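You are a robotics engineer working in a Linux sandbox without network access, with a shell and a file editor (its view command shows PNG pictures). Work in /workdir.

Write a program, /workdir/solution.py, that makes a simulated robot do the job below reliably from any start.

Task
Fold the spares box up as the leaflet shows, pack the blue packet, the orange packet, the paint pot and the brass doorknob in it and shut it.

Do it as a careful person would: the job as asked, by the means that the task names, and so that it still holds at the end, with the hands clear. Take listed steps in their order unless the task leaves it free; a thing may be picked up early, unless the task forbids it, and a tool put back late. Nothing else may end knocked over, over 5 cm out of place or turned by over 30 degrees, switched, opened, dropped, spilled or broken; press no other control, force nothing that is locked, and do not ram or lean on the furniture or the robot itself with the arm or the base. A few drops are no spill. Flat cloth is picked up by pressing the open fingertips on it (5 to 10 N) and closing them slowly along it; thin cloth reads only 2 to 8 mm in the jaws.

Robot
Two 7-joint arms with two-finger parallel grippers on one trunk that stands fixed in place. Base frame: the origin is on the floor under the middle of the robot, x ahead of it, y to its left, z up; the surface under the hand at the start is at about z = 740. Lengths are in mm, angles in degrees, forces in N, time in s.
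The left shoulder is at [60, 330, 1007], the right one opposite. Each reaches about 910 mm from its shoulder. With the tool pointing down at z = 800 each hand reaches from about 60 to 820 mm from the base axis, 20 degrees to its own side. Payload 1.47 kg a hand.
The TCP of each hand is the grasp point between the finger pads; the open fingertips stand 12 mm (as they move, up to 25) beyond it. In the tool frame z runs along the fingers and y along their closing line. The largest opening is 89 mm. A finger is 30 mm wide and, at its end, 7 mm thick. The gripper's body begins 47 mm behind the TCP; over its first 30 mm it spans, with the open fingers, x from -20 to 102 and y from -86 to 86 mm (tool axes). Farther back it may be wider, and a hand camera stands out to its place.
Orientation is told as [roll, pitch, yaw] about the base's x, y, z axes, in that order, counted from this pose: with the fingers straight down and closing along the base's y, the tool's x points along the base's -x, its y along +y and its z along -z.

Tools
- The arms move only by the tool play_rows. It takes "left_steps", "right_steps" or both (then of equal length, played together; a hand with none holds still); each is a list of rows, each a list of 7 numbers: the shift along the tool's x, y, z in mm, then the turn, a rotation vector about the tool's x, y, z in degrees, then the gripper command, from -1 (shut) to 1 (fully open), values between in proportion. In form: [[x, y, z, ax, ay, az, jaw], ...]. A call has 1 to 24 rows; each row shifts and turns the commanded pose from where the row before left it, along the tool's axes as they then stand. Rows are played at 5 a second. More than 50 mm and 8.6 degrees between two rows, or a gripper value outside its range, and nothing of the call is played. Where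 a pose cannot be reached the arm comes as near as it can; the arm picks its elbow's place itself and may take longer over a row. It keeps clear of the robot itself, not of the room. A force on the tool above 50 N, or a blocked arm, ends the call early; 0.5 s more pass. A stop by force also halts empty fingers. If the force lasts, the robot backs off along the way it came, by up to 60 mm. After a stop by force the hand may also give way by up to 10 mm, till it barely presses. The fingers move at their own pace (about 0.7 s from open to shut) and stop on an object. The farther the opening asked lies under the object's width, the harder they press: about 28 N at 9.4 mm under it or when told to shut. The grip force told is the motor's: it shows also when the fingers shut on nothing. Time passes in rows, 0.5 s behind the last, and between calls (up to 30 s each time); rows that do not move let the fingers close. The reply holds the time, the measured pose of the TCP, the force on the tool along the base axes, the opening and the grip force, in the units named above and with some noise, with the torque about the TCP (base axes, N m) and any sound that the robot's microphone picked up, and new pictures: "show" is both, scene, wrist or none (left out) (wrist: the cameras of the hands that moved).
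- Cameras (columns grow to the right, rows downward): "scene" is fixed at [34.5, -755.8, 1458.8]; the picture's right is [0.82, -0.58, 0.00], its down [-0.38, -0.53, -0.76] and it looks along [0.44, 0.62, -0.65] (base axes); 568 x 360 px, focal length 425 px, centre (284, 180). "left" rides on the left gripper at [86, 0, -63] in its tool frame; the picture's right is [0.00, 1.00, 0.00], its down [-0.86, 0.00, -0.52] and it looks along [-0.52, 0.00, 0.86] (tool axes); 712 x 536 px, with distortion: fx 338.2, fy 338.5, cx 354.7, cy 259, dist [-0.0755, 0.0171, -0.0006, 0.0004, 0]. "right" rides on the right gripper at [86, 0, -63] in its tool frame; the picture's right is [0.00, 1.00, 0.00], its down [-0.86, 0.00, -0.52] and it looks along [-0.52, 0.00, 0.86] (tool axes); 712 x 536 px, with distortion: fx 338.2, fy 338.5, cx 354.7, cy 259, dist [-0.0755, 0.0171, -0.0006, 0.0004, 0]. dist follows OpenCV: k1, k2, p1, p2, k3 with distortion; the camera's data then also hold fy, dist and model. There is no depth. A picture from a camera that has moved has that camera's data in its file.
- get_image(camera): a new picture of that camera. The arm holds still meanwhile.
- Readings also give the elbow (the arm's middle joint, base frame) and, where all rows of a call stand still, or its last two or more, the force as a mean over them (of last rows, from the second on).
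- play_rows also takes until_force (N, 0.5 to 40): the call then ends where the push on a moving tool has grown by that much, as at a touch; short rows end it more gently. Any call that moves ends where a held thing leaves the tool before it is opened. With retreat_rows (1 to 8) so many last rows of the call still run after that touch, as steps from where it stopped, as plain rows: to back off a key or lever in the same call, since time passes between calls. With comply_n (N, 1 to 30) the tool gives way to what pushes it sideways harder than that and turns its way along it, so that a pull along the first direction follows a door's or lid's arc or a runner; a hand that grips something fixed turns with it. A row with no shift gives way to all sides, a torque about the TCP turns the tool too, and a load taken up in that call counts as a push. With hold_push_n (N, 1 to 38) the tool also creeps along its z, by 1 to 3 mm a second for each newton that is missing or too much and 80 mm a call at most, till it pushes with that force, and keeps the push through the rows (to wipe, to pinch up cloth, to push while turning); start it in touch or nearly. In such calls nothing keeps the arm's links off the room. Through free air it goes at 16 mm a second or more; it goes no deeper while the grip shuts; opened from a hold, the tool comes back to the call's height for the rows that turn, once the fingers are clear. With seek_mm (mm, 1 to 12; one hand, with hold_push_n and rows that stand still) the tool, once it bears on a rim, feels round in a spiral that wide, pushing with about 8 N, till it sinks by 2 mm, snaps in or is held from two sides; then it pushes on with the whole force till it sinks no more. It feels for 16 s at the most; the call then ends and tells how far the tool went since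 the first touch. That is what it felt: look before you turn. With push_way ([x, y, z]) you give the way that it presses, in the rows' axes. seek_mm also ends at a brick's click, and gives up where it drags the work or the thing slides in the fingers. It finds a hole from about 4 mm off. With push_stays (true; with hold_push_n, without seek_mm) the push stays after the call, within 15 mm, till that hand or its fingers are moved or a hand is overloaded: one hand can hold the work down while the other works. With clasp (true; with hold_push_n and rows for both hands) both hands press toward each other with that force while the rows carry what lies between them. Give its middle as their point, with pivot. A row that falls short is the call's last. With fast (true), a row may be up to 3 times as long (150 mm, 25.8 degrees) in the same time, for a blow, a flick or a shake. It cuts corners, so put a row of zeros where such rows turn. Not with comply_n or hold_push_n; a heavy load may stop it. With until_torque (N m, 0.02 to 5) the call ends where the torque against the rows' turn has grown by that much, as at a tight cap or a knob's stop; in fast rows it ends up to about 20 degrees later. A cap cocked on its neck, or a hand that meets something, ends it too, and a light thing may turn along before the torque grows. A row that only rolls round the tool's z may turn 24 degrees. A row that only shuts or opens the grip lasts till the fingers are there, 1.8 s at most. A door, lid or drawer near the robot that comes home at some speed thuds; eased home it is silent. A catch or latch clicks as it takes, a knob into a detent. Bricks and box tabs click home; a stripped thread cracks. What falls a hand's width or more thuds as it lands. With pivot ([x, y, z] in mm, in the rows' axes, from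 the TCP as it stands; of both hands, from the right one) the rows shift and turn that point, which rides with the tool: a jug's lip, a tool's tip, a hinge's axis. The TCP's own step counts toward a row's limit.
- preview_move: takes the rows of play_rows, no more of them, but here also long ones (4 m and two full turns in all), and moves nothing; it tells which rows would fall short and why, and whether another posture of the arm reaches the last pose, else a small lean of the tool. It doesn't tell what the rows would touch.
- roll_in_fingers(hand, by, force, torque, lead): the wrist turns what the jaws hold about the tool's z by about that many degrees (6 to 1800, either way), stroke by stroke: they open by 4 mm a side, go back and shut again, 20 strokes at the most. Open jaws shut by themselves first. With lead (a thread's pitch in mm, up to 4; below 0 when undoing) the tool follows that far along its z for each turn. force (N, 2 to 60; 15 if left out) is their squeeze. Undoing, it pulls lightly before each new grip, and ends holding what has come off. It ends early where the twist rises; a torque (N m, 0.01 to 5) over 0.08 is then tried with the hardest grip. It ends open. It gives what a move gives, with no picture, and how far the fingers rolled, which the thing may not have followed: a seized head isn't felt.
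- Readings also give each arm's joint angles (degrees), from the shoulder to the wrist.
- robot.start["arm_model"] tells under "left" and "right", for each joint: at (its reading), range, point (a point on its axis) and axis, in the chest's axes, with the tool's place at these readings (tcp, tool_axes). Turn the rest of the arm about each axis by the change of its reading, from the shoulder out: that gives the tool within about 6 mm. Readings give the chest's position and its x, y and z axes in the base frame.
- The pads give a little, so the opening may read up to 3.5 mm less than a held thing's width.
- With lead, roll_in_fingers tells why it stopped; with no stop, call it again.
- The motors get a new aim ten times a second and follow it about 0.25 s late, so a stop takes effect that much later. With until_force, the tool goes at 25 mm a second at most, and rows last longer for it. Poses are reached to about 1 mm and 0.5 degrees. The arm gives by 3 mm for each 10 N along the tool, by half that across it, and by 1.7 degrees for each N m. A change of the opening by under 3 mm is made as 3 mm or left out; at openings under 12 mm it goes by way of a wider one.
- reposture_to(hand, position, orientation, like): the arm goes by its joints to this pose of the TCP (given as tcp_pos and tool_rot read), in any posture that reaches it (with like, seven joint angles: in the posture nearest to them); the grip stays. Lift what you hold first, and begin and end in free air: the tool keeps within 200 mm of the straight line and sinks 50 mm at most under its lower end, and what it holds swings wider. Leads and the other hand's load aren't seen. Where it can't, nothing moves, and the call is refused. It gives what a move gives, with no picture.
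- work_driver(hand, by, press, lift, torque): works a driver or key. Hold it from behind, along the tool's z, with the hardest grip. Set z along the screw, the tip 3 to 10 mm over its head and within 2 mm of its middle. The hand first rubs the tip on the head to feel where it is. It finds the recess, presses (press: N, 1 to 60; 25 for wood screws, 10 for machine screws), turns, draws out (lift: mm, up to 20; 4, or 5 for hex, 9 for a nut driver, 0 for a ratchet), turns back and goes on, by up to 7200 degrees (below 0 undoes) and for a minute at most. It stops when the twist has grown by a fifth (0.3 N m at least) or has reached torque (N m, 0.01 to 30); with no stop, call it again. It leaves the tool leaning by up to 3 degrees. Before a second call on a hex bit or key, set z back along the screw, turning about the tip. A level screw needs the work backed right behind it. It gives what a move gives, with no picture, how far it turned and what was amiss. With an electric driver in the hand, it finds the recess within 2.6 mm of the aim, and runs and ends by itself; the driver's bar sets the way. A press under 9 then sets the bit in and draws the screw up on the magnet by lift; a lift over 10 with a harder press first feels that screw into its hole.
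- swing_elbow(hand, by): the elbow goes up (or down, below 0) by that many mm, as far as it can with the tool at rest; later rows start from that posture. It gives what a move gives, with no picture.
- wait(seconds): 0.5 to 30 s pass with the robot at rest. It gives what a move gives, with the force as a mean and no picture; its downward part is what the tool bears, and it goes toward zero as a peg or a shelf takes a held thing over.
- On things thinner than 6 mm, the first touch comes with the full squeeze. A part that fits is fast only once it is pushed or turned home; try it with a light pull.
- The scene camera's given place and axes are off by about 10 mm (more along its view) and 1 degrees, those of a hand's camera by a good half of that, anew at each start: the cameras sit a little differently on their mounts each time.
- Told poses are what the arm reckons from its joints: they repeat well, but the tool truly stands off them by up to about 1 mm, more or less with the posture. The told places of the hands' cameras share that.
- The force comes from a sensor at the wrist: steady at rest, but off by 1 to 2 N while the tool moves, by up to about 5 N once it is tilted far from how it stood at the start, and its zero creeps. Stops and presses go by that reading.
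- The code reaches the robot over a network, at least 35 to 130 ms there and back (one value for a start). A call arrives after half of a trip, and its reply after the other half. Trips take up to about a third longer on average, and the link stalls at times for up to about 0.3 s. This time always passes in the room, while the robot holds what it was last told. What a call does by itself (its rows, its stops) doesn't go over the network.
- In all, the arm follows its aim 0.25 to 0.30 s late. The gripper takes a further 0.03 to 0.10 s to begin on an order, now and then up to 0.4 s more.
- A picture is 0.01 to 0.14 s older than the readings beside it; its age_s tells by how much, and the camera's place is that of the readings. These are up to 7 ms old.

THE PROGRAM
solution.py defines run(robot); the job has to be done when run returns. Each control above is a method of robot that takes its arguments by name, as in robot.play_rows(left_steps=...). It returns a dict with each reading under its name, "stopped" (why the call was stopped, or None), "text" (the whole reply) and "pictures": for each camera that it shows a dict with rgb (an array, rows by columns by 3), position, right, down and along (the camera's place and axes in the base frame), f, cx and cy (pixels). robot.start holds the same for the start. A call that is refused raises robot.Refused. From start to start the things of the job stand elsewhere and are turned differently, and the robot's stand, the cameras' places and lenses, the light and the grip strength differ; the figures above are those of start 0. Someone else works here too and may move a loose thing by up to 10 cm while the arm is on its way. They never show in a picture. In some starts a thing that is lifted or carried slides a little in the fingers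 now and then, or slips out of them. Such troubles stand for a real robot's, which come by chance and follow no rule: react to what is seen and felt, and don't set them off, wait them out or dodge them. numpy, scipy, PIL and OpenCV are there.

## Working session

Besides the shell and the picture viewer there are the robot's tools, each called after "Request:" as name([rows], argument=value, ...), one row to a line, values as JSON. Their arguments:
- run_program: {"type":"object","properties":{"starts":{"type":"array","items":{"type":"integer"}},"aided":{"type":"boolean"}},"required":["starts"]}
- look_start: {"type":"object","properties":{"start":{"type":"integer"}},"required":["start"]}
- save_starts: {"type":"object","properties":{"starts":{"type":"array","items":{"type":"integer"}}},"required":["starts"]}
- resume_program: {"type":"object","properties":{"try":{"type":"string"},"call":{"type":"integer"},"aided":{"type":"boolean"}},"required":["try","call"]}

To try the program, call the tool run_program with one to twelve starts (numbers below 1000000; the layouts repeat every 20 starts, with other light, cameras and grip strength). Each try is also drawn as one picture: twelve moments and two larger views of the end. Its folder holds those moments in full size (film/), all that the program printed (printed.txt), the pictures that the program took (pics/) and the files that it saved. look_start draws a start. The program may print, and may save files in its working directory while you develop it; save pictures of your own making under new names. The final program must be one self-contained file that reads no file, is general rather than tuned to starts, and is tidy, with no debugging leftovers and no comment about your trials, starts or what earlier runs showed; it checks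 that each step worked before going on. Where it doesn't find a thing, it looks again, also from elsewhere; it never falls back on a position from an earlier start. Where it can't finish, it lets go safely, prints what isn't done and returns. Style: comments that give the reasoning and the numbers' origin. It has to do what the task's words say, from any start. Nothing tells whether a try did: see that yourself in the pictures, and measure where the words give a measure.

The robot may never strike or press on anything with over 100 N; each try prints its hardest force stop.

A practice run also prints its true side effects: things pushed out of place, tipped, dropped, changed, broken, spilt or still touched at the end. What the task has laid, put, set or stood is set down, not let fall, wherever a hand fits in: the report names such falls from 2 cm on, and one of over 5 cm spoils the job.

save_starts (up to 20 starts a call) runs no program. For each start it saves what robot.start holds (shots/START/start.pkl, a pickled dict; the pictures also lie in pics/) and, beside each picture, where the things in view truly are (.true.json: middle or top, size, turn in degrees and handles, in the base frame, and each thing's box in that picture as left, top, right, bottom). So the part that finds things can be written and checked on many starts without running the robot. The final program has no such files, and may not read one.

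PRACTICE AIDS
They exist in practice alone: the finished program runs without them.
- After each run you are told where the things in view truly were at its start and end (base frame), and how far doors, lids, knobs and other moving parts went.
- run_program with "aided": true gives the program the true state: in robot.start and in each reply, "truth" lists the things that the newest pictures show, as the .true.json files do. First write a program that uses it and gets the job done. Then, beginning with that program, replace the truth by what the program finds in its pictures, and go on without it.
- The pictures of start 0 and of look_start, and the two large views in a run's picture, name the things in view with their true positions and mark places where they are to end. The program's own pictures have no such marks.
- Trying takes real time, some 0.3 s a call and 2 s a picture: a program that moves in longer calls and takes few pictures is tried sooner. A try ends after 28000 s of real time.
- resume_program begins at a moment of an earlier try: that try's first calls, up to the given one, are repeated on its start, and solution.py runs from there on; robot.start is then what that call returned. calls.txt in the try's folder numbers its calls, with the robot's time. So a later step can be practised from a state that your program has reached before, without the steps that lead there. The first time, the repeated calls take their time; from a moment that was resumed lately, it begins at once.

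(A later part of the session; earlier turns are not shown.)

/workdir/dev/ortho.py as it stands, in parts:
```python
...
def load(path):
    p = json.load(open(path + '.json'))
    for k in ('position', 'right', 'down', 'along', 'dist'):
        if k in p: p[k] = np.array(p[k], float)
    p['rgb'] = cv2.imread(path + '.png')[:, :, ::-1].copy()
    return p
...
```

```bash
cd /workdir; ls; ls dev runs; cat dev/lib1.py; cat dev/prim2.py; cat dev/ortho.py; cat solution.py | tail -60
```

```text
a.png
b.png
dev
m0.png
m1.png
pics
runs
shots
solution.py
start0
dev:
lib0.py
lib1.py
ortho.py
prim1.py
prim2.py

runs:
002_start0
003_start4
004_start4
005_start4
006_start4
007_start4
008_start4
009_start4
010_start4
011_start4
012_start4
013_start4
import numpy as np, cv2, json, pickle
from scipy.spatial.transform import Rotation as Rot

R0 = np.diag([-1.0, 1.0, -1.0])
X, Y, Z = np.eye(3)
def V(*a): return np.array(a, float)
def rpy(r, p, y):
    return Rot.from_euler('xyz', [r, p, y], degrees=True).as_matrix() @ R0
def rot(axis, deg):
    a = np.array(axis, float); a /= np.linalg.norm(a)
    return Rot.from_rotvec(a * np.radians(deg)).as_matrix()
def tipz(w):
    return np.sqrt(55.0**2 - (w / 2 - 9.0)**2) - 29.9
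def jaw_of(w): return float(np.clip(w / 44.5 - 1, -1, 1))

class Bot:
    def __init__(s, robot):
        s.r = robot; s.last = robot.start
        s.cmd = {}; s.w = {}
        s.Bp = V(0, 0, 0); s.BR = np.eye(3)
        for h in ('left', 'right'):
            s.sync(h); s.w[h] = s.last[h + '_width']
    def pose(s, h):
        return np.array(s.last[h + '_tcp_pos'], float), rpy(*s.last[h + '_tool_rot'])
    def sync(s, h):
        s.cmd[h] = s.pose(h)
    def things(s):
        return {t['name'].replace('spares box ', ''): t for t in s.last.get('truth', [])}
    def frame(s):
        th = s.things()
        c = th['spares box']['centre']; yaw = th['spares box']['yaw']
        est = []
        for n, loc in (('right front ear', (111.25, -88.2)), ('left front ear', (-111.25, -88.2)), ('right back ear', (111.25, 88.2)), ('left back ear', (-111.25, 88.2)), ('front wall', (0, -91.6)), ('back wall', (0, 91.6)), ('left side', (-86.5, 0)), ('right side', (86.5, 0))):
            if n in th and ('ear' not in n or abs(th[n]['pivot'][2] - 741.5) < 1.1): est.append((loc, th[n]['pivot'][:2]))
        est.append(((0, 0), c[:2]))
        A = np.array([e[0] for e in est], float); B = np.array([e[1] for e in est], float)
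        if len(A) > 2:
            a = A - A.mean(0); b = B - B.mean(0)
            yaw = np.degrees(np.arctan2((a[:, 0] * b[:, 1] - a[:, 1] * b[:, 0]).sum(), (a * b).sum()))
        s.BR = rot(Z, yaw); s.Bp = V(*(B.mean(0) - s.BR[:2, :2] @ A.mean(0)), 740); s.yaw = yaw
        print('frame', s.Bp.round(1), round(yaw, 2))
    def at(s, p, R, w=0, off=(0, 0, 0)):
        """pose in box frame: fingertip centre (+off, tool axes) at p"""
        Rw = s.BR @ R
        return (s.Bp + s.BR @ np.array(p, float) - Rw @ (V(0, 0, tipz(w)) + off), Rw, w)
    def tip(s, h, off=(0, 0, 0)):
        p, R = s.pose(h)
        return s.BR.T @ (p + R @ (V(0, 0, tipz(s.last[h + '_width'])) + off) - s.Bp)
    def force(s, h):
        return s.BR.T @ np.array(s.last[h + '_wrist_force'])
    def go(s, show=None, step=40, turn=8, n=1, **kw):
        tg = {h: kw.pop(h) for h in ('left', 'right') if h in kw}
        tg = {h: (t if isinstance(t, list) else [t]) for h, t in tg.items()}
        K = max(len(t) for t in tg.values())
        rows = {h: [] for h in tg}
        for k in range(K):
            N = n; cur = {h: t[min(k, len(t) - 1)] for h, t in tg.items()}
            for h, t in cur.items():
                p0, Ra = s.cmd[h]
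                N = max(N, int(np.ceil(np.linalg.norm(np.array(t[0]) - p0) / step)), int(np.ceil(np.degrees(Rot.from_matrix(Ra.T @ t[1]).magnitude()) / turn)))
            for h, t in cur.items():
                p0, Ra = s.cmd[h]; rv = Rot.from_matrix(Ra.T @ t[1]).as_rotvec() / N
                if len(t) > 2: s.w[h] = t[2]
                d = (np.array(t[0]) - p0) / N; R = Ra
                for i in range(N):
                    rows[h].append([*map(float, R.T @ d), *map(float, np.degrees(rv)), jaw_of(s.w[h])])
                    R = R @ Rot.from_rotvec(rv).as_matrix()
                s.cmd[h] = (np.array(t[0], float), t[1])
        N = len(next(iter(rows.values())))
        for i in range(0, N, 24):
            a = {h + '_steps': r[i:i + 24] for h, r in rows.items()}
            if show and i + 24 >= N: a['show'] = show
            s.last = s.r.play_rows(**a, **kw)
            extra = [l for l in s.last['text'].split('\n') if not any(l.startswith(k) for k in ('t:', 'left_', 'right_', 'chest', 'left joints allow', 'right joints allow'))]
            if extra: print('  !!', extra)
            if s.last['stopped'] or 'out of reach' in s.last['text']:
                for h in tg: s.sync(h)
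                break
        return s.last
    def fix(s, h, t):
        """move to t, then take out the residual"""
        s.go(**{h: t}); s.sync(h); s.go(**{h: t})
    def pic(s, cam='scene'):
        r = s.r.get_image(camera=cam)
        if 'truth' in r: s.last['truth'] = r['truth']
        return r
    def say(s, tag='', hands=('left', 'right'), parts=()):
        th = s.things(); o = f"[{s.last['t']:.1f}] {tag} "
        for h in hands: o += f"{h[0]} tip {s.tip(h).round(1)} F {s.force(h).round(1)} w {s.last[h + '_width']} | "
        o += ' '.join(f"{n}={t['now']}" for n, t in th.items() if 'now' in t and (abs(t['now']) > 0.5 or n in parts))
        if 'spares box' in th: o += f" box {th['spares box']['centre']} {th['spares box']['yaw']} {th['spares box']['tilt']}"
        print(o)
    def press(s, h, t, depth=3.0, f=2.5):
        """down till touch, then depth more"""
        p, R, w = t
        s.go(**{h: (p + V(0, 0, 6), R, w)})
        s.go(**{h: (p - V(0, 0, 6), R, w)}, step=1.5, until_force=f)
        s.sync(h); p = s.cmd[h][0]
        z = s.tip(h)[2]
        s.go(**{h: (p - V(0, 0, depth), R, w)})
        return z
    def hold(s, h, t, f=10):
        p, R, w = t
        s.go(**{h: (p + V(0, 0, 4), R, w)})
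        way = R.T @ V(0, 0, -1)
        s.last = s.r.play_rows(**{h + '_steps': [[0, 0, 0, 0, 0, 0, jaw_of(w)]] * 6}, hold_push_n=f, push_way=[float(v) for v in way], push_stays=True)
        s.sync(h)
class Flap:
    """frame of one flap: origin on the hinge at table level, u outward; camera looks from the inside"""
    W = 50
    def __init__(s, b, h, name, org, udeg, L, camin=True):
        s.b, s.h, s.name, s.L = b, h, name, L
        s.F = rot(Z, udeg); s.org = V(*org, 0); s.dz = 0; s.du = 0
        s.Rh = rpy(0, 0, 0 if camin else 180); s.k = 1 if camin else -1
    def pose(s, p, R, w, off=(0, 0, 0)):
        return s.b.at(s.org + s.F @ (V(*p) + V(s.du, 0, s.dz)), s.F @ R @ s.Rh, w, off)
    def side(s, u, z, al=0, psi=0, rho=0, w=None):
        w = s.W if w is None else w
        R = rot(Z, psi) @ rot(X, rho) @ rot(Y, al)
        c = np.array([R @ V(0, k * (w / 2 + 4), 0) for k in (-1, 1)])
        return s.pose((u - c[:, 0].min(), 0, z - c[:, 2].min()), R, w, (15 * s.k, 0, 0))
    def tip(s):
        return s.F.T @ (s.b.tip(s.h, (15 * s.k, 0, 0)) - s.org)
    def rep(s, t):
        th = s.b.things()
        print(' ', t, s.tip().round(1), (s.F.T @ s.b.force(s.h)).round(1), (s.F.T @ s.b.force('left' if s.h == 'right' else 'right')).round(1), th.get(s.name, {}).get('now'))
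    def go(s, t, **kw): return s.b.go(**{s.h: t}, **kw)
    def arc(s, th):
        L = s.L
        al = np.interp(th, [7, 20, 60, 100], [0, 18, 18, 8]); a = np.radians(th); c = np.radians(al)
        ov = np.interp(th, [7, 40, 70], [4.5, 4.5, 9]); pre = np.interp(th, [7, 15, 30, 60], [4.5, 4, 3, 2.5])
        E = V(L * np.cos(a) + 1.5 * np.sin(a), 1.5 + L * np.sin(a) - 1.5 * np.cos(a))
        d = max(c, np.pi / 2 - a) * 0 + min(c, np.pi / 2 - a)
        P = E - ov * V(np.sin(d), np.cos(d)) - pre * V(np.cos(d), -np.sin(d))
        return s.side(P[0], max(P[1], 0.5 + 31 * np.sin(c)), al)
    def lift(s, dbg=None, top=60):
        L = s.L
        s.go(s.side(L + 7, 5, 0, 3))
        s.go(s.side(L + 7, -2, 0, 3), step=1, until_force=2); s.b.sync(s.h)
        zt = s.tip()[2]; s.rep('table')
        s.go(s.side(L + 5, zt, 0, 3)); s.go(s.side(L - 7, zt, 0, 3), step=1, until_force=4); s.b.sync(s.h); s.rep('edge')
        e = s.tip()[0] - 29 * np.sin(np.radians(3)) + 0.3
        s.dz = zt; s.du = e - L; print('  du', s.du, 'dz', s.dz)
        u = L - 5
        s.go(s.side(u, 0, 0, 3), step=2); s.rep('pre')
        s.go(s.side(u, 0.5, 0, 3, 5.5), turn=2, show=dbg); s.rep('roll')
        s.go([s.side(u, 0.5, 0, 0, 5.5), s.side(u, 0.5, 0, -3, 5.5)], turn=1.5, show=dbg); s.rep('yaw')
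        s.go([s.side(u, 0.5, 0, -3, 0), s.side(u, 0.5, 0, 0, 0)], turn=3, show=dbg); s.rep('level')
        path = []
        for th in np.arange(12, top + 1, 6):
            path.append(s.arc(th))
            if dbg and th % 12 == 0: s.go(path, show=dbg); path = []; s.rep(th)
        if path: s.go(path)
import numpy as np, cv2, pickle, json
def project(pic, P):
    d = P - pic['position']
    z = d @ pic['along']; zz = np.where(z > 1, z, 1)
    x = d @ pic['right'] / zz; y = d @ pic['down'] / zz
    ok = z > 1
    if 'dist' in pic:
        k1, k2, p1, p2, k3 = pic['dist']; r2 = x*x + y*y
        ok &= r2 < 2.4
        g = 1 + r2*(k1 + r2*(k2 + r2*k3))
        x, y = x*g + 2*p1*x*y + p2*(r2 + 2*x*x), y*g + p1*(r2 + 2*y*y) + 2*p2*x*y
    u = pic['f']*x + pic['cx']; v = pic.get('fy', pic['f'])*y + pic['cy']
    return np.where(ok, u, -9), np.where(ok, v, -9)
def load(path):
    p = json.load(open(path + '.json'))
    for k in ('position', 'right', 'down', 'along', 'dist'):
        if k in p: p[k] = np.array(p[k], float)
    p['rgb'] = cv2.imread(path + '.png')[:, :, ::-1].copy()
    return p
if __name__ == '__main__':
    xs = np.arange(950, 50, -3.); ys = np.arange(750, -700, -3.)
    P = np.stack([*np.meshgrid(xs, ys, indexing='ij'), np.full((len(xs), len(ys)), 741.)], -1)
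    out = []
    for s in range(20):
        d = pickle.load(open(f'shots/{s}/start.pkl', 'rb'))
        p = d['pictures']['scene']; u, v = project(p, P)
        im = cv2.remap(p['rgb'], u.astype('f4'), v.astype('f4'), cv2.INTER_LINEAR)
        for x in range(100, 950, 100): cv2.line(im, (0, int((950-x)/3)), (8, int((950-x)/3)), (255,255,0), 1); cv2.putText(im, str(x), (9, int((950-x)/3)+3), 0, .3, (255,255,0))
        for y in (330, -330): cv2.circle(im, (int((750-y)/3), int((950-60)/3)), 20, (255,0,0), 1)
        cv2.putText(im, str(s), (440, 20), 0, .7, (255,0,0), 2)
        out.append(im)
    cv2.imwrite('a.png', np.vstack([np.hstack(out[r*4:r*4+4]) for r in range(5)])[:, :, ::-1])
        s.last = s.r.play_rows(**{h + '_steps': [[0, 0, 0, 0, 0, 0, jaw_of(w)]] * 6}, hold_push_n=f, push_way=[float(v) for v in way], push_stays=True)
        s.sync(h)
class Flap:
    """frame of one flap: origin on the hinge at table level, u outward; camera looks from the inside"""
    W = 50
    def __init__(s, b, h, name, org, udeg, L, camin=True):
        s.b, s.h, s.name, s.L = b, h, name, L
        s.F = rot(Z, udeg); s.org = V(*org, 0); s.dz = 0; s.du = 0
        s.Rh = rpy(0, 0, 0 if camin else 180); s.k = 1 if camin else -1
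    def pose(s, p, R, w, off=(0, 0, 0)):
        return s.b.at(s.org + s.F @ (V(*p) + V(s.du, 0, s.dz)), s.F @ R @ s.Rh, w, off)
    def side(s, u, z, al=0, psi=0, rho=0, w=None):
        w = s.W if w is None else w
        R = rot(Z, psi) @ rot(X, rho) @ rot(Y, al)
        c = np.array([R @ V(0, k * (w / 2 + 4), 0) for k in (-1, 1)])
        return s.pose((u - c[:, 0].min(), 0, z - c[:, 2].min()), R, w, (15 * s.k, 0, 0))
    def tip(s):
        return s.F.T @ (s.b.tip(s.h, (15 * s.k, 0, 0)) - s.org)
    def rep(s, t):
        th = s.b.things()
        print(' ', t, s.tip().round(1), (s.F.T @ s.b.force(s.h)).round(1), (s.F.T @ s.b.force('left' if s.h == 'right' else 'right')).round(1), th.get(s.name, {}).get('now'))
    def go(s, t, **kw): return s.b.go(**{s.h: t}, **kw)
    def arc(s, th):
        L = s.L
        al = np.interp(th, [7, 20, 60, 100], [0, 18, 18, 8]); a = np.radians(th); c = np.radians(al)
        ov = np.interp(th, [7, 40, 70], [4.5, 4.5, 9]); pre = np.interp(th, [7, 15, 30, 60], [4.5, 4, 3, 2.5])
        E = V(L * np.cos(a) + 1.5 * np.sin(a), 1.5 + L * np.sin(a) - 1.5 * np.cos(a))
        d = max(c, np.pi / 2 - a) * 0 + min(c, np.pi / 2 - a)
        P = E - ov * V(np.sin(d), np.cos(d)) - pre * V(np.cos(d), -np.sin(d))
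        return s.side(P[0], max(P[1], 0.5 + 31 * np.sin(c)), al)
    def lift(s, dbg=None, top=60):
        L = s.L
        s.go(s.side(L + 7, 5, 0, 3))
        s.go(s.side(L + 7, -2, 0, 3), step=1, until_force=2); s.b.sync(s.h)
        zt = s.tip()[2]; s.rep('table')
        s.go(s.side(L + 5, zt, 0, 3)); s.go(s.side(L - 7, zt, 0, 3), step=1, until_force=4); s.b.sync(s.h); s.rep('edge')
        e = s.tip()[0] - 29 * np.sin(np.radians(3)) + 0.3
        s.dz = zt; s.du = e - L; print('  du', s.du, 'dz', s.dz)
        u = L - 5
        s.go(s.side(u, 0, 0, 3), step=2); s.rep('pre')
        s.go(s.side(u, 0.5, 0, 3, 5.5), turn=2, show=dbg); s.rep('roll')
        s.go([s.side(u, 0.5, 0, 0, 5.5), s.side(u, 0.5, 0, -3, 5.5)], turn=1.5, show=dbg); s.rep('yaw')
        s.go([s.side(u, 0.5, 0, -3, 0), s.side(u, 0.5, 0, 0, 0)], turn=3, show=dbg); s.rep('level')
        path = []
        for th in np.arange(12, top + 1, 6):
            path.append(s.arc(th))
            if dbg and th % 12 == 0: s.go(path, show=dbg); path = []; s.rep(th)
        if path: s.go(path)
def run(robot):
    b = Bot(robot); b.Bp = V(361.6, 73, 740); b.BR = rot(Z, 2.2)
    f = Flap(b, 'right', 'right side', (86.5, -15), 0, 48)
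    def push(t, a=70): f.go([f.arc(x) for x in np.linspace(a, t, 5)])
    def rest(t): 
        f.go([f.arc(x) for x in np.linspace(t, 70, 5)] + [f.side(35, 35, 10)], show='wrist'); f.rep('   rest')
    rest(90)
    for k in range(3):
        push(130); rest(130)
    for T in (5, 20):
        push(130); robot.wait(seconds=T); b.pic('right'); b.last = robot.wait(seconds=0.5); f.rep(f'held {T}'); print(b.things()['right front ear']['now']); rest(130)
    robot.wait(seconds=20); b.pic('right'); f.rep('later')
```

View /workdir/start0/pics/000_scene.png

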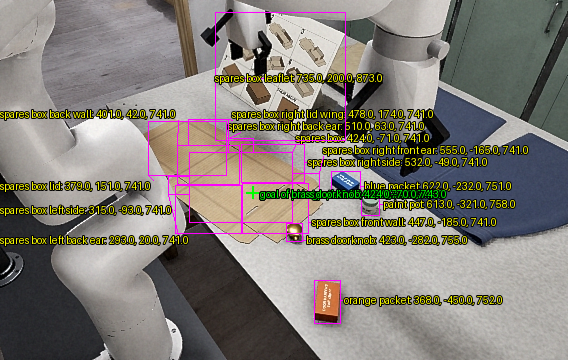

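View /workdir/start0/pics/000_left.png

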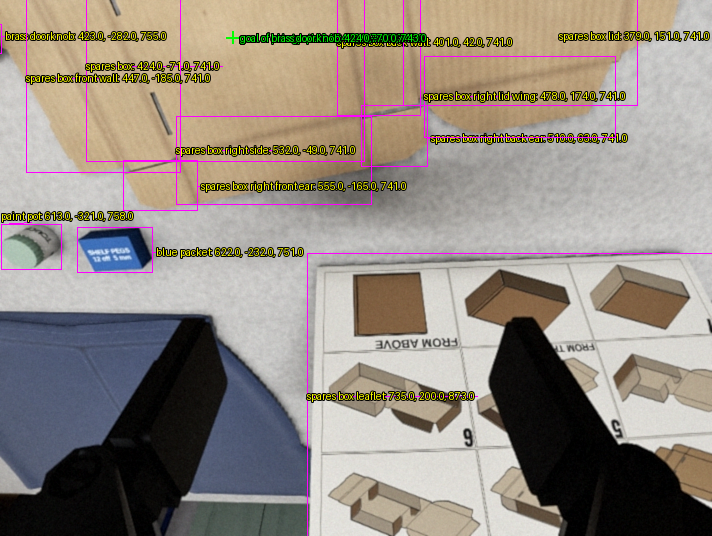

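```bash
cd /workdir; ls runs/003_start4 runs/003_start4/pics runs/011_start4 runs/011_start4/film; cat runs/011_start4/printed.txt; cat runs/011_start4/calls.txt | cut -c1-150 | head -50; ls pics | head
```

```text
runs/003_start4:
calls.txt
film
film.png
pics
printed.txt
solution.py

runs/003_start4/pics:
000_left.json
000_left.png
000_right.json
000_right.png
000_scene.json
000_scene.png
002_right.json
002_right.png
002_scene.json
002_scene.png
004_right.json
004_right.png
007_right.json
007_right.png
009_right.json
009_right.png

runs/011_start4:
calls.txt
film
film.png
pics
printed.txt
solution.py

runs/011_start4/film:
00_0s.png
01_5s.png
02_12s.png
03_18s.png
04_24s.png
05_29s.png
06_36s.png
07_44s.png
08_50s.png
09_61s.png
10_61s.png
11_61s.png
frame [361.1  74.1 740. ] 2.58
  !! ["stopped in row 7 (right hand): the force on the tool changed by as much as was asked; the commanded pose now lies on the row's line, as far along as the tool got"]
  table [57.1  0.1 -0.1] [ 0.   0.1 -0.2] [-5.9  3.1 20.9] 0.0
  !! ["stopped in row 10 (right hand): the force on the tool changed by as much as was asked; the commanded pose now lies on the row's line, as far along as the tool got"]
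  edge [49.2  0.2  0.5] [ 1.4  0.3 -0.2] [-5.9  2.8 20.7] 0.4
  du -0.04427394550123154 dz -0.13217029584723147
  pre [49.2 -0.1  0.3] [ 7.2  1.7 -0.4] [-5.9  3.  21. ] 0.5
  roll [48.6 -0.7  2.9] [ 6.8  2.2 -2.4] [-5.9  2.7 20.6] 6.4
  yaw [47.8 -1.2  2.7] [ 6.2 -0.3  0.4] [-6.4  2.5 21.6] 6.3
  level [47.4 -1.7  0.3] [ 7.2 -0.  -1.4] [-5.9  2.2 21. ] 6.3
  12 [46.1 -1.4  4.4] [ 6.8 -0.6 -2.6] [-5.9  2.3 20.4] 10.4
  24 [42.7 -2.  14.2] [ 4.6 -1.  -4.1] [-6.   2.1 20.8] 22.2
  36 [38.4 -2.1 23. ] [ 5.4 -0.7 -4.1] [-6.   1.8 20.7] 34.1
  48 [32.7 -1.9 30.3] [ 5.4 -0.8 -2.8] [-5.7  1.7 20.3] 45.8
  60 [25.1 -1.7 36. ] [ 5.9 -1.8 -0.8] [-5.8  1.7 20.6] 57.0
  push 75 [11.7 -1.4 39.5] [ 4.4 -1.3 -0.4] [-5.9  1.3 20.5] 74.7
     rest [38.2 -0.1 20.6] [-0.3 -0.7 -1.2] [-5.7  1.5 20.3] 35.7
  push 90 [ 1.2  0.1 42. ] [ 4.3  0.2 -1.4] [-5.5  1.4 20.5] 89.7
     rest [30.4  0.6 30.7] [ 0.6 -1.1 -1.5] [-5.5  1.1 20. ] 49.1
  push 105 [-8.6 -0.3 40. ] [ 4.1  0.7 -1.8] [-4.5  0.7 19.6] 104.3
     rest [20.5  0.4 35.9] [ 1.1 -1.  -1.3] [-4.7  0.6 20.1] 63.2
  push 120 [-17.6  -0.3  37. ] [4.1 0.  1.2] [-4.4  0.6 19.4] 118.0
     rest [ 9.5 -0.2 39.7] [ 1.  -0.6 -0.8] [-4.6  0.9 19.5] 78.7
  push 135 [-26.1  -0.1  31.7] [ 3.8 -0.9  1.2] [-4.2  0.6 19.3] 132.1
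     rest [-0.8 -0.6 41. ] [ 1.4 -1.  -0.8] [-4.5  0.8 19.6] 93.5
  later [-0.8 -0.6 41. ] [ 1.4 -1.  -0.8] [-4.5  0.8 19.6] 93.4
[54.9]  l tip [-14.   26.4  10.1] F [-4.5  0.8 19.6] w 40.8 | r tip [100.5 -15.5  38.1] F [ 1.4 -1.  -0.8] w 50.1 | right side=93.4 box [362.0, 73.0, 741.0] 2.0 0
1 5.0 s play_rows
2 9.3 s play_rows
3 11.5 s play_rows
4 12.4 s play_rows
5 14.2 s play_rows
6 15.8 s play_rows
7 17.8 s play_rows
8 18.6 s play_rows
9 21.3 s play_rows
10 22.5 s play_rows
11 23.8 s play_rows
12 25.4 s play_rows
13 26.9 s play_rows
14 27.7 s play_rows
15 29.0 s play_rows
16 30.0 s play_rows
17 31.1 s play_rows
18 32.1 s play_rows
19 33.6 s play_rows
20 35.9 s play_rows
21 39.2 s play_rows
22 40.8 s play_rows
23 44.0 s play_rows
24 45.5 s play_rows
25 48.8 s play_rows
26 50.2 s play_rows
27 53.5 s play_rows
28 54.9 s play_rows
29 60.5 s wait
30 60.7 s get_image
31 60.8 s get_image
```

```bash
cd /workdir; cat shots/4/pics/000_scene.true.json | head -c 6000; python3 -c "
import pickle
d=pickle.load(open('shots/4/start.pkl','rb'))
print(d.keys()); print(d['arm_model']['left']); print(d['text'])"
```

```text
{"time_s": 0.0, "things": [{"name": "spares box", "centre": [361.0, 74.0, 741.0], "size": [173.0, 183.0, 3.0], "yaw": 3.0, "tilt": 0, "foot_top_z": [740.0, 743.0], "box": [295, 131, 417, 220]}, {"name": "blue packet", "centre": [402.0, -390.0, 751.0], "size": [58.0, 40.0, 22.0], "yaw": 38.0, "tilt": 0, "foot_top_z": [740.0, 762.0], "box": [444, 59, 462, 75]}, {"name": "spares box inside", "top": [361.0, 76.0, 743.0], "size": [146.0, 146.0], "yaw": 3.0}, {"name": "orange packet", "centre": [581.0, -309.0, 752.0], "size": [70.0, 42.0, 24.0], "yaw": 142.0, "tilt": 0, "foot_top_z": [740.0, 764.0], "box": [369, 41, 393, 64]}, {"name": "paint pot", "centre": [476.0, -292.0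, 758.0], "size": [37.0, 37.0, 36.0], "yaw": -107.0, "tilt": 0, "foot_top_z": [740.0, 776.0], "box": [403, 59, 420, 79]}, {"name": "brass doorknob", "centre": [450.0, -218.0, 755.0], "size": [34.0, 34.0, 30.0], "yaw": 112.0, "tilt": 0, "foot_top_z": [740.0, 770.0], "box": [396, 79, 411, 95]}, {"name": "spares box right front ear", "centre": [477.0, -38.0, 741.0], "handles": [[474.0, -61.0, 741.0]], "moves": "turns", "axis": [-1.0, -0.04, 0.0], "pivot": [476.0, -9.0, 741.0], "now": -0.0, "shut_open": [90.0, 0.0], "box": [331, 112, 362, 131]}, {"name": "spares box right side", "centre": [472.0, 79.0, 741.0], "moves": "turns", "axis": [0.04, -1.0, 0.0], "pivot": [448.0, 78.0, 741.0], "now": 0.0, "shut_open": [90.0, 0.0], "box": [278, 122, 347, 175]}, {"name": "spares box front wall", "centre": [366.0, -42.0, 741.0], "moves": "turns", "axis": [-1.0, -0.04, 0.0], "pivot": [365.0, -17.0, 741.0], "now": -0.0, "shut_open": [90.0, 0.0], "box": [349, 120, 430, 168]}, {"name": "spares box wall top", "centre": [368.0, -69.0, 741.0], "moves": "turns", "axis": [-1.0, -0.04, 0.0], "pivot": [367.0, -65.0, 741.0], "now": -0.0, "shut_open": [90.0, 0.0], "box": [362, 120, 429, 155]}, {"name": "spares box inner wall", "centre": [369.0, -96.0, 741.0], "handles": [[369.0, -111.0, 741.0]], "moves": "turns", "axis": [-1.0, -0.04, 0.0], "pivot": [368.0, -72.0, 741.0], "now": 0.0, "shut_open": [90.0, 0.0], "box": [364, 110, 439, 154]}, {"name": "spares box right back ear", "centre": [466.0, 194.0, 741.0], "handles": [[461.0, 214.0, 741.0]], "moves": "turns", "axis": [1.0, 0.04, 0.0], "pivot": [468.0, 167.0, 741.0], "now": 0.0, "shut_open": [90.0, 0.0], "box": [264, 164, 294, 189]}, {"name": "spares box left front ear", "centre": [256.0, -48.0, 741.0], "handles": [[267.0, -70.0, 741.0]], "moves":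 "turns", "axis": [-1.0, -0.04, 0.0], "pivot": [254.0, -19.0, 741.0], "now": -0.0, "shut_open": [90.0, 0.0], "box": [418, 154, 437, 177]}, {"name": "spares box back wall", "centre": [356.0, 190.0, 741.0], "moves": "turns", "axis": [1.0, 0.04, 0.0], "pivot": [357.0, 166.0, 741.0], "now": -0.0, "shut_open": [90.0, 0.0], "box": [278, 175, 366, 236]}, {"name": "spares box left side", "centre": [251.0, 69.0, 741.0], "moves": "turns", "axis": [-0.04, 1.0, 0.0], "pivot": [275.0, 70.0, 741.0], "now": 0.0, "shut_open": [90.0, 0.0], "box": [367, 168, 434, 233]}, {"name": "spares box left back ear", "centre": [246.0, 184.0, 741.0], "handles": [[254.0, 205.0, 741.0]], "moves": "turns", "axis": [1.0, 0.04, 0.0], "pivot": [246.0, 157.0, 741.0], "now": 0.0, "shut_open": [90.0, 0.0], "box": [351, 220, 388, 248]}]}dict_keys(['stopped', 'text', 't', 'left_tcp_pos', 'left_tool_rot', 'left_wrist_force', 'left_moment', 'left_width', 'left_grip_force', 'left_joint angles', 'left_elbow', 'right_tcp_pos', 'right_tool_rot', 'right_wrist_force', 'right_moment', 'right_width', 'right_grip_force', 'right_joint angles', 'right_elbow', 'chest position', 'chest axes', 'pictures', 'arm_model'])
{'at': [30.65, 8.97, 10.01, 89.78, -1.6, 81.36, -139.24], 'range': [[-175.0, 175.0], [-116.0, 118.0], [-175.0, 175.0], [-3.0, 181.0], [-175.0, 175.0], [-95.0, 178.0], [-175.0, 175.0]], 'point': [[60.0, 330.0, 0.0], [60.0, 330.0, 0.0], [99.3, 306.7, 289.4], [138.6, 272.8, 281.3], [405.2, 45.7, 306.6], [405.2, 45.7, 306.6], [462.8, -3.9, 209.7]], 'axis': [[0.0, 0.0, -1.0], [0.5097, 0.8603, 0.0], [-0.1342, 0.0795, -0.9878], [0.6497, 0.7597, -0.0271], [-0.7487, 0.6457, 0.1498], [0.6531, 0.7572, 0.0004], [-0.0006, 0.0, 1.0]], 'slides': [False, False, False, False, False, False, False], 'tcp': [462.9, -3.9, 59.9], 'tool_axes':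 [[-1.0, 0.0003, -0.0006], [0.0003, 1.0, 0.0], [0.0006, 0.0, -1.0]]}
t: 0.0
left_tcp_pos: [462.9, -4.1, 1067.1]
left_tool_rot: [0.0, 0.0, 0.0]
left_wrist_force: [0.0, 0.0, 0.0]
left_moment: [0.0, 0.0, 0.0]
left_width: 88.8
left_grip_force: 0.1
left_joint angles: [30.6, 9.0, 10.0, 89.8, -1.6, 81.4, -139.2]
left_elbow: [139.0, 273.0, 1287.9]
right_tcp_pos: [462.2, -433.4, 1030.9]
right_tool_rot: [0.0, 0.1, 0.0]
right_wrist_force: [0.0, 0.0, 0.0]
right_moment: [0.0, 0.0, 0.0]
right_width: 88.8
right_grip_force: 0.1
right_joint angles: [-65.4, -18.0, 44.7, 119.0, 13.0, 74.5, 154.4]
right_elbow: [70.8, -264.9, 1297.0]
chest position: [0.0, -0.2, 1007.0]
chest axes: [[1.0, -0.0002, 0.0], [0.0002, 1.0, 0.0], [0.0, 0.0, 1.0]]
```

View /workdir/runs/011_start4/film.png

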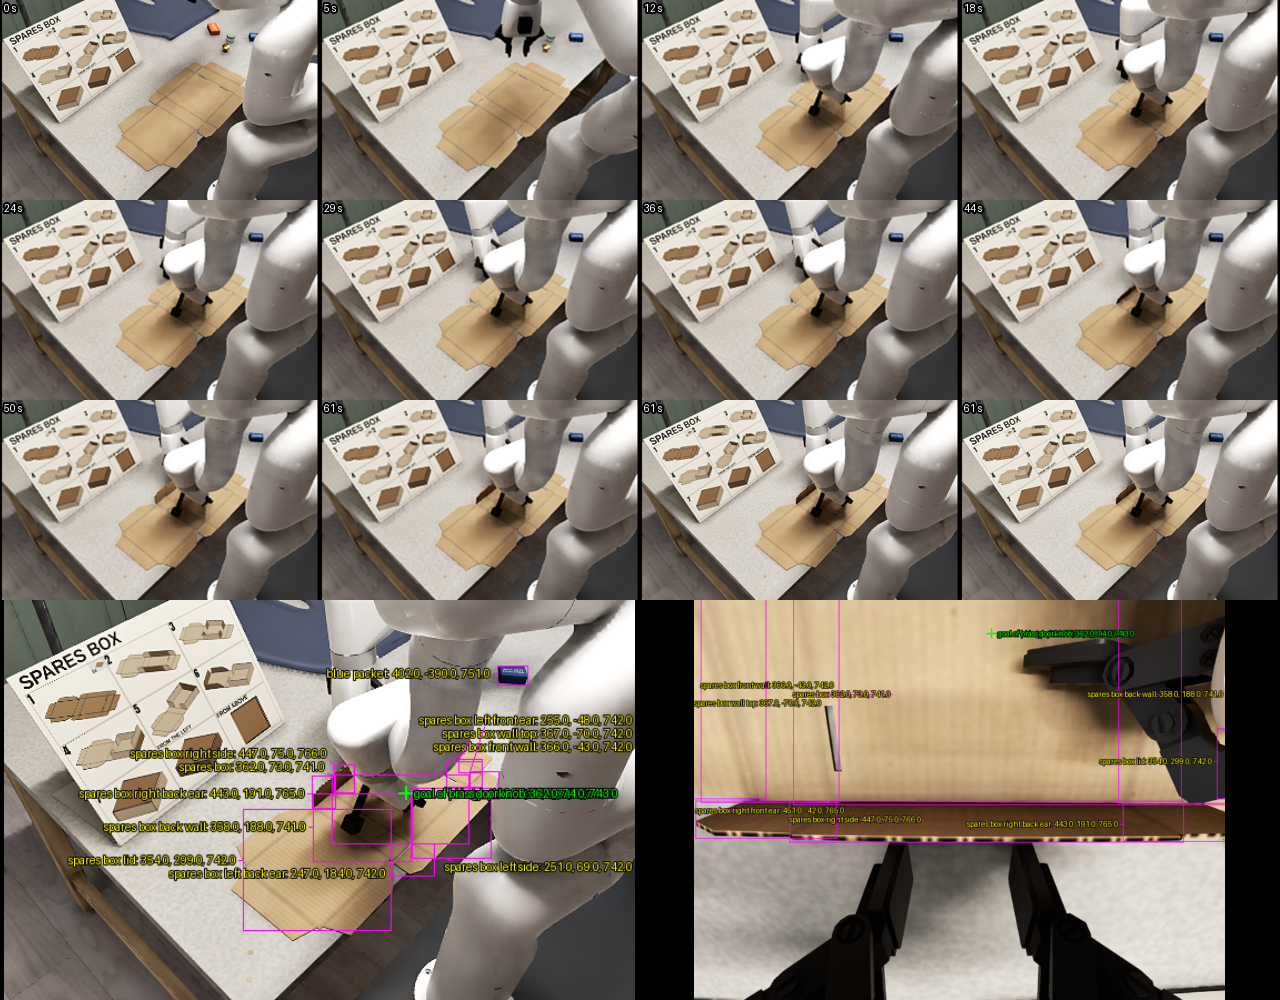

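View /workdir/runs/003_start4/pics/002_right.png

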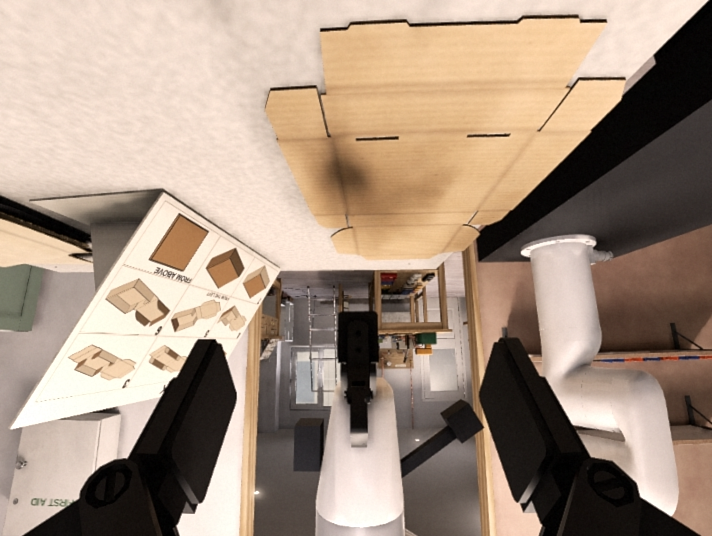

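View /workdir/runs/003_start4/pics/004_right.png

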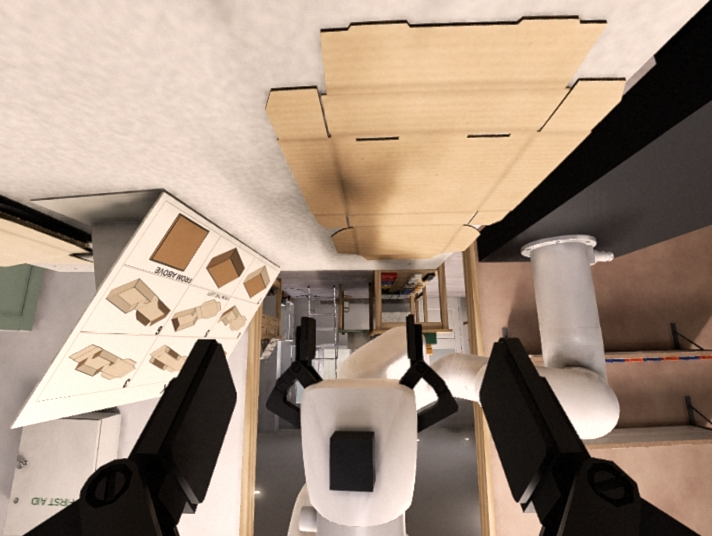

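View /workdir/runs/003_start4/pics/009_right.png

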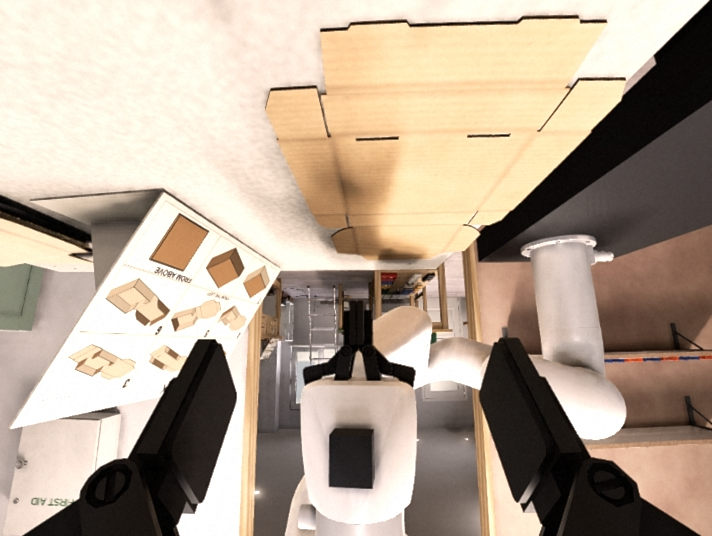

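```bash
cd /workdir; python3 -c "
import cv2
im=cv2.imread('runs/011_start4/film/11_61s.png'); print(im.shape)
im=cv2.imread('runs/011_start4/film/00_0s.png'); print(im.shape)
"; cat runs/002_start0/solution.py | tail -30; ls runs/002_start0/pics
```

```text
(400, 640, 3)
(400, 640, 3)
        for i in range(0, N, 24):
            a = {h + '_steps': r[i:i + 24] for h, r in rows.items()}
            if show and i + 24 >= N: a['show'] = show
            s.last = s.r.play_rows(**a, **kw)
            if s.last['stopped']:
                print('STOP', s.last['stopped'])
                for h in tg: s.sync(h)
                break
        return s.last
def run(robot):
    b = Bot(robot)
    print([k for k in robot.start.keys()])
    print([m for m in dir(robot) if not m.startswith('_')])
    # leaflet close up
    r = b.go(left=([560, 200, 1000], rpy(0, -25, 0)), show='both')
    print(r['text']); print(r.keys())
    r = b.go(left=([600, 100, 950], rpy(0, -30, 0)), show='wrist')
    r = b.go(left=([600, 300, 950], rpy(0, -30, 0)), show='wrist')
    r = b.go(left=([600, 100, 1030], rpy(0, -30, 0)), show='wrist')
    r = b.go(left=([600, 300, 1030], rpy(0, -30, 0)), show='wrist')
    print(r['text'])
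    r = b.go(left=([480, 20, 1000], rpy(0, 31, 0)), show='both')
    print(r['text'])
    r = b.go(left=([480, -100, 900], rpy(0, 31, 0)), show='both')
    print(r['text'])
    print(json.dumps(r.get('truth')))
    r = b.go(left=([440, 150, 900], rpy(0, 31, 0)), show='both')
    print(r['text'])
    print(json.dumps(r.get('truth')))
    pickle.dump(r, open('r.pkl','wb'))
000_left.json
000_left.png
000_right.json
000_right.png
000_scene.json
000_scene.png
001_left.json
001_left.png
001_scene.json
001_scene.png
002_left.json
002_left.png
003_left.json
003_left.png
004_left.json
004_left.png
006_left.json
006_left.png
007_left.json
007_left.png
007_scene.json
007_scene.png
008_left.json
008_left.png
008_scene.json
008_scene.png
009_left.json
009_left.png
009_scene.json
009_scene.png
```

```bash
cd /workdir; python3 -c "
import cv2, numpy as np
a=[cv2.rotate(cv2.imread('runs/002_start0/pics/%s_left.png'%n),cv2.ROTATE_180) for n in ('002','003','004','006')]
cv2.imwrite('a.png',np.vstack([np.hstack(a[:2]),np.hstack(a[2:])]))
"
```

```text
(no output)
```

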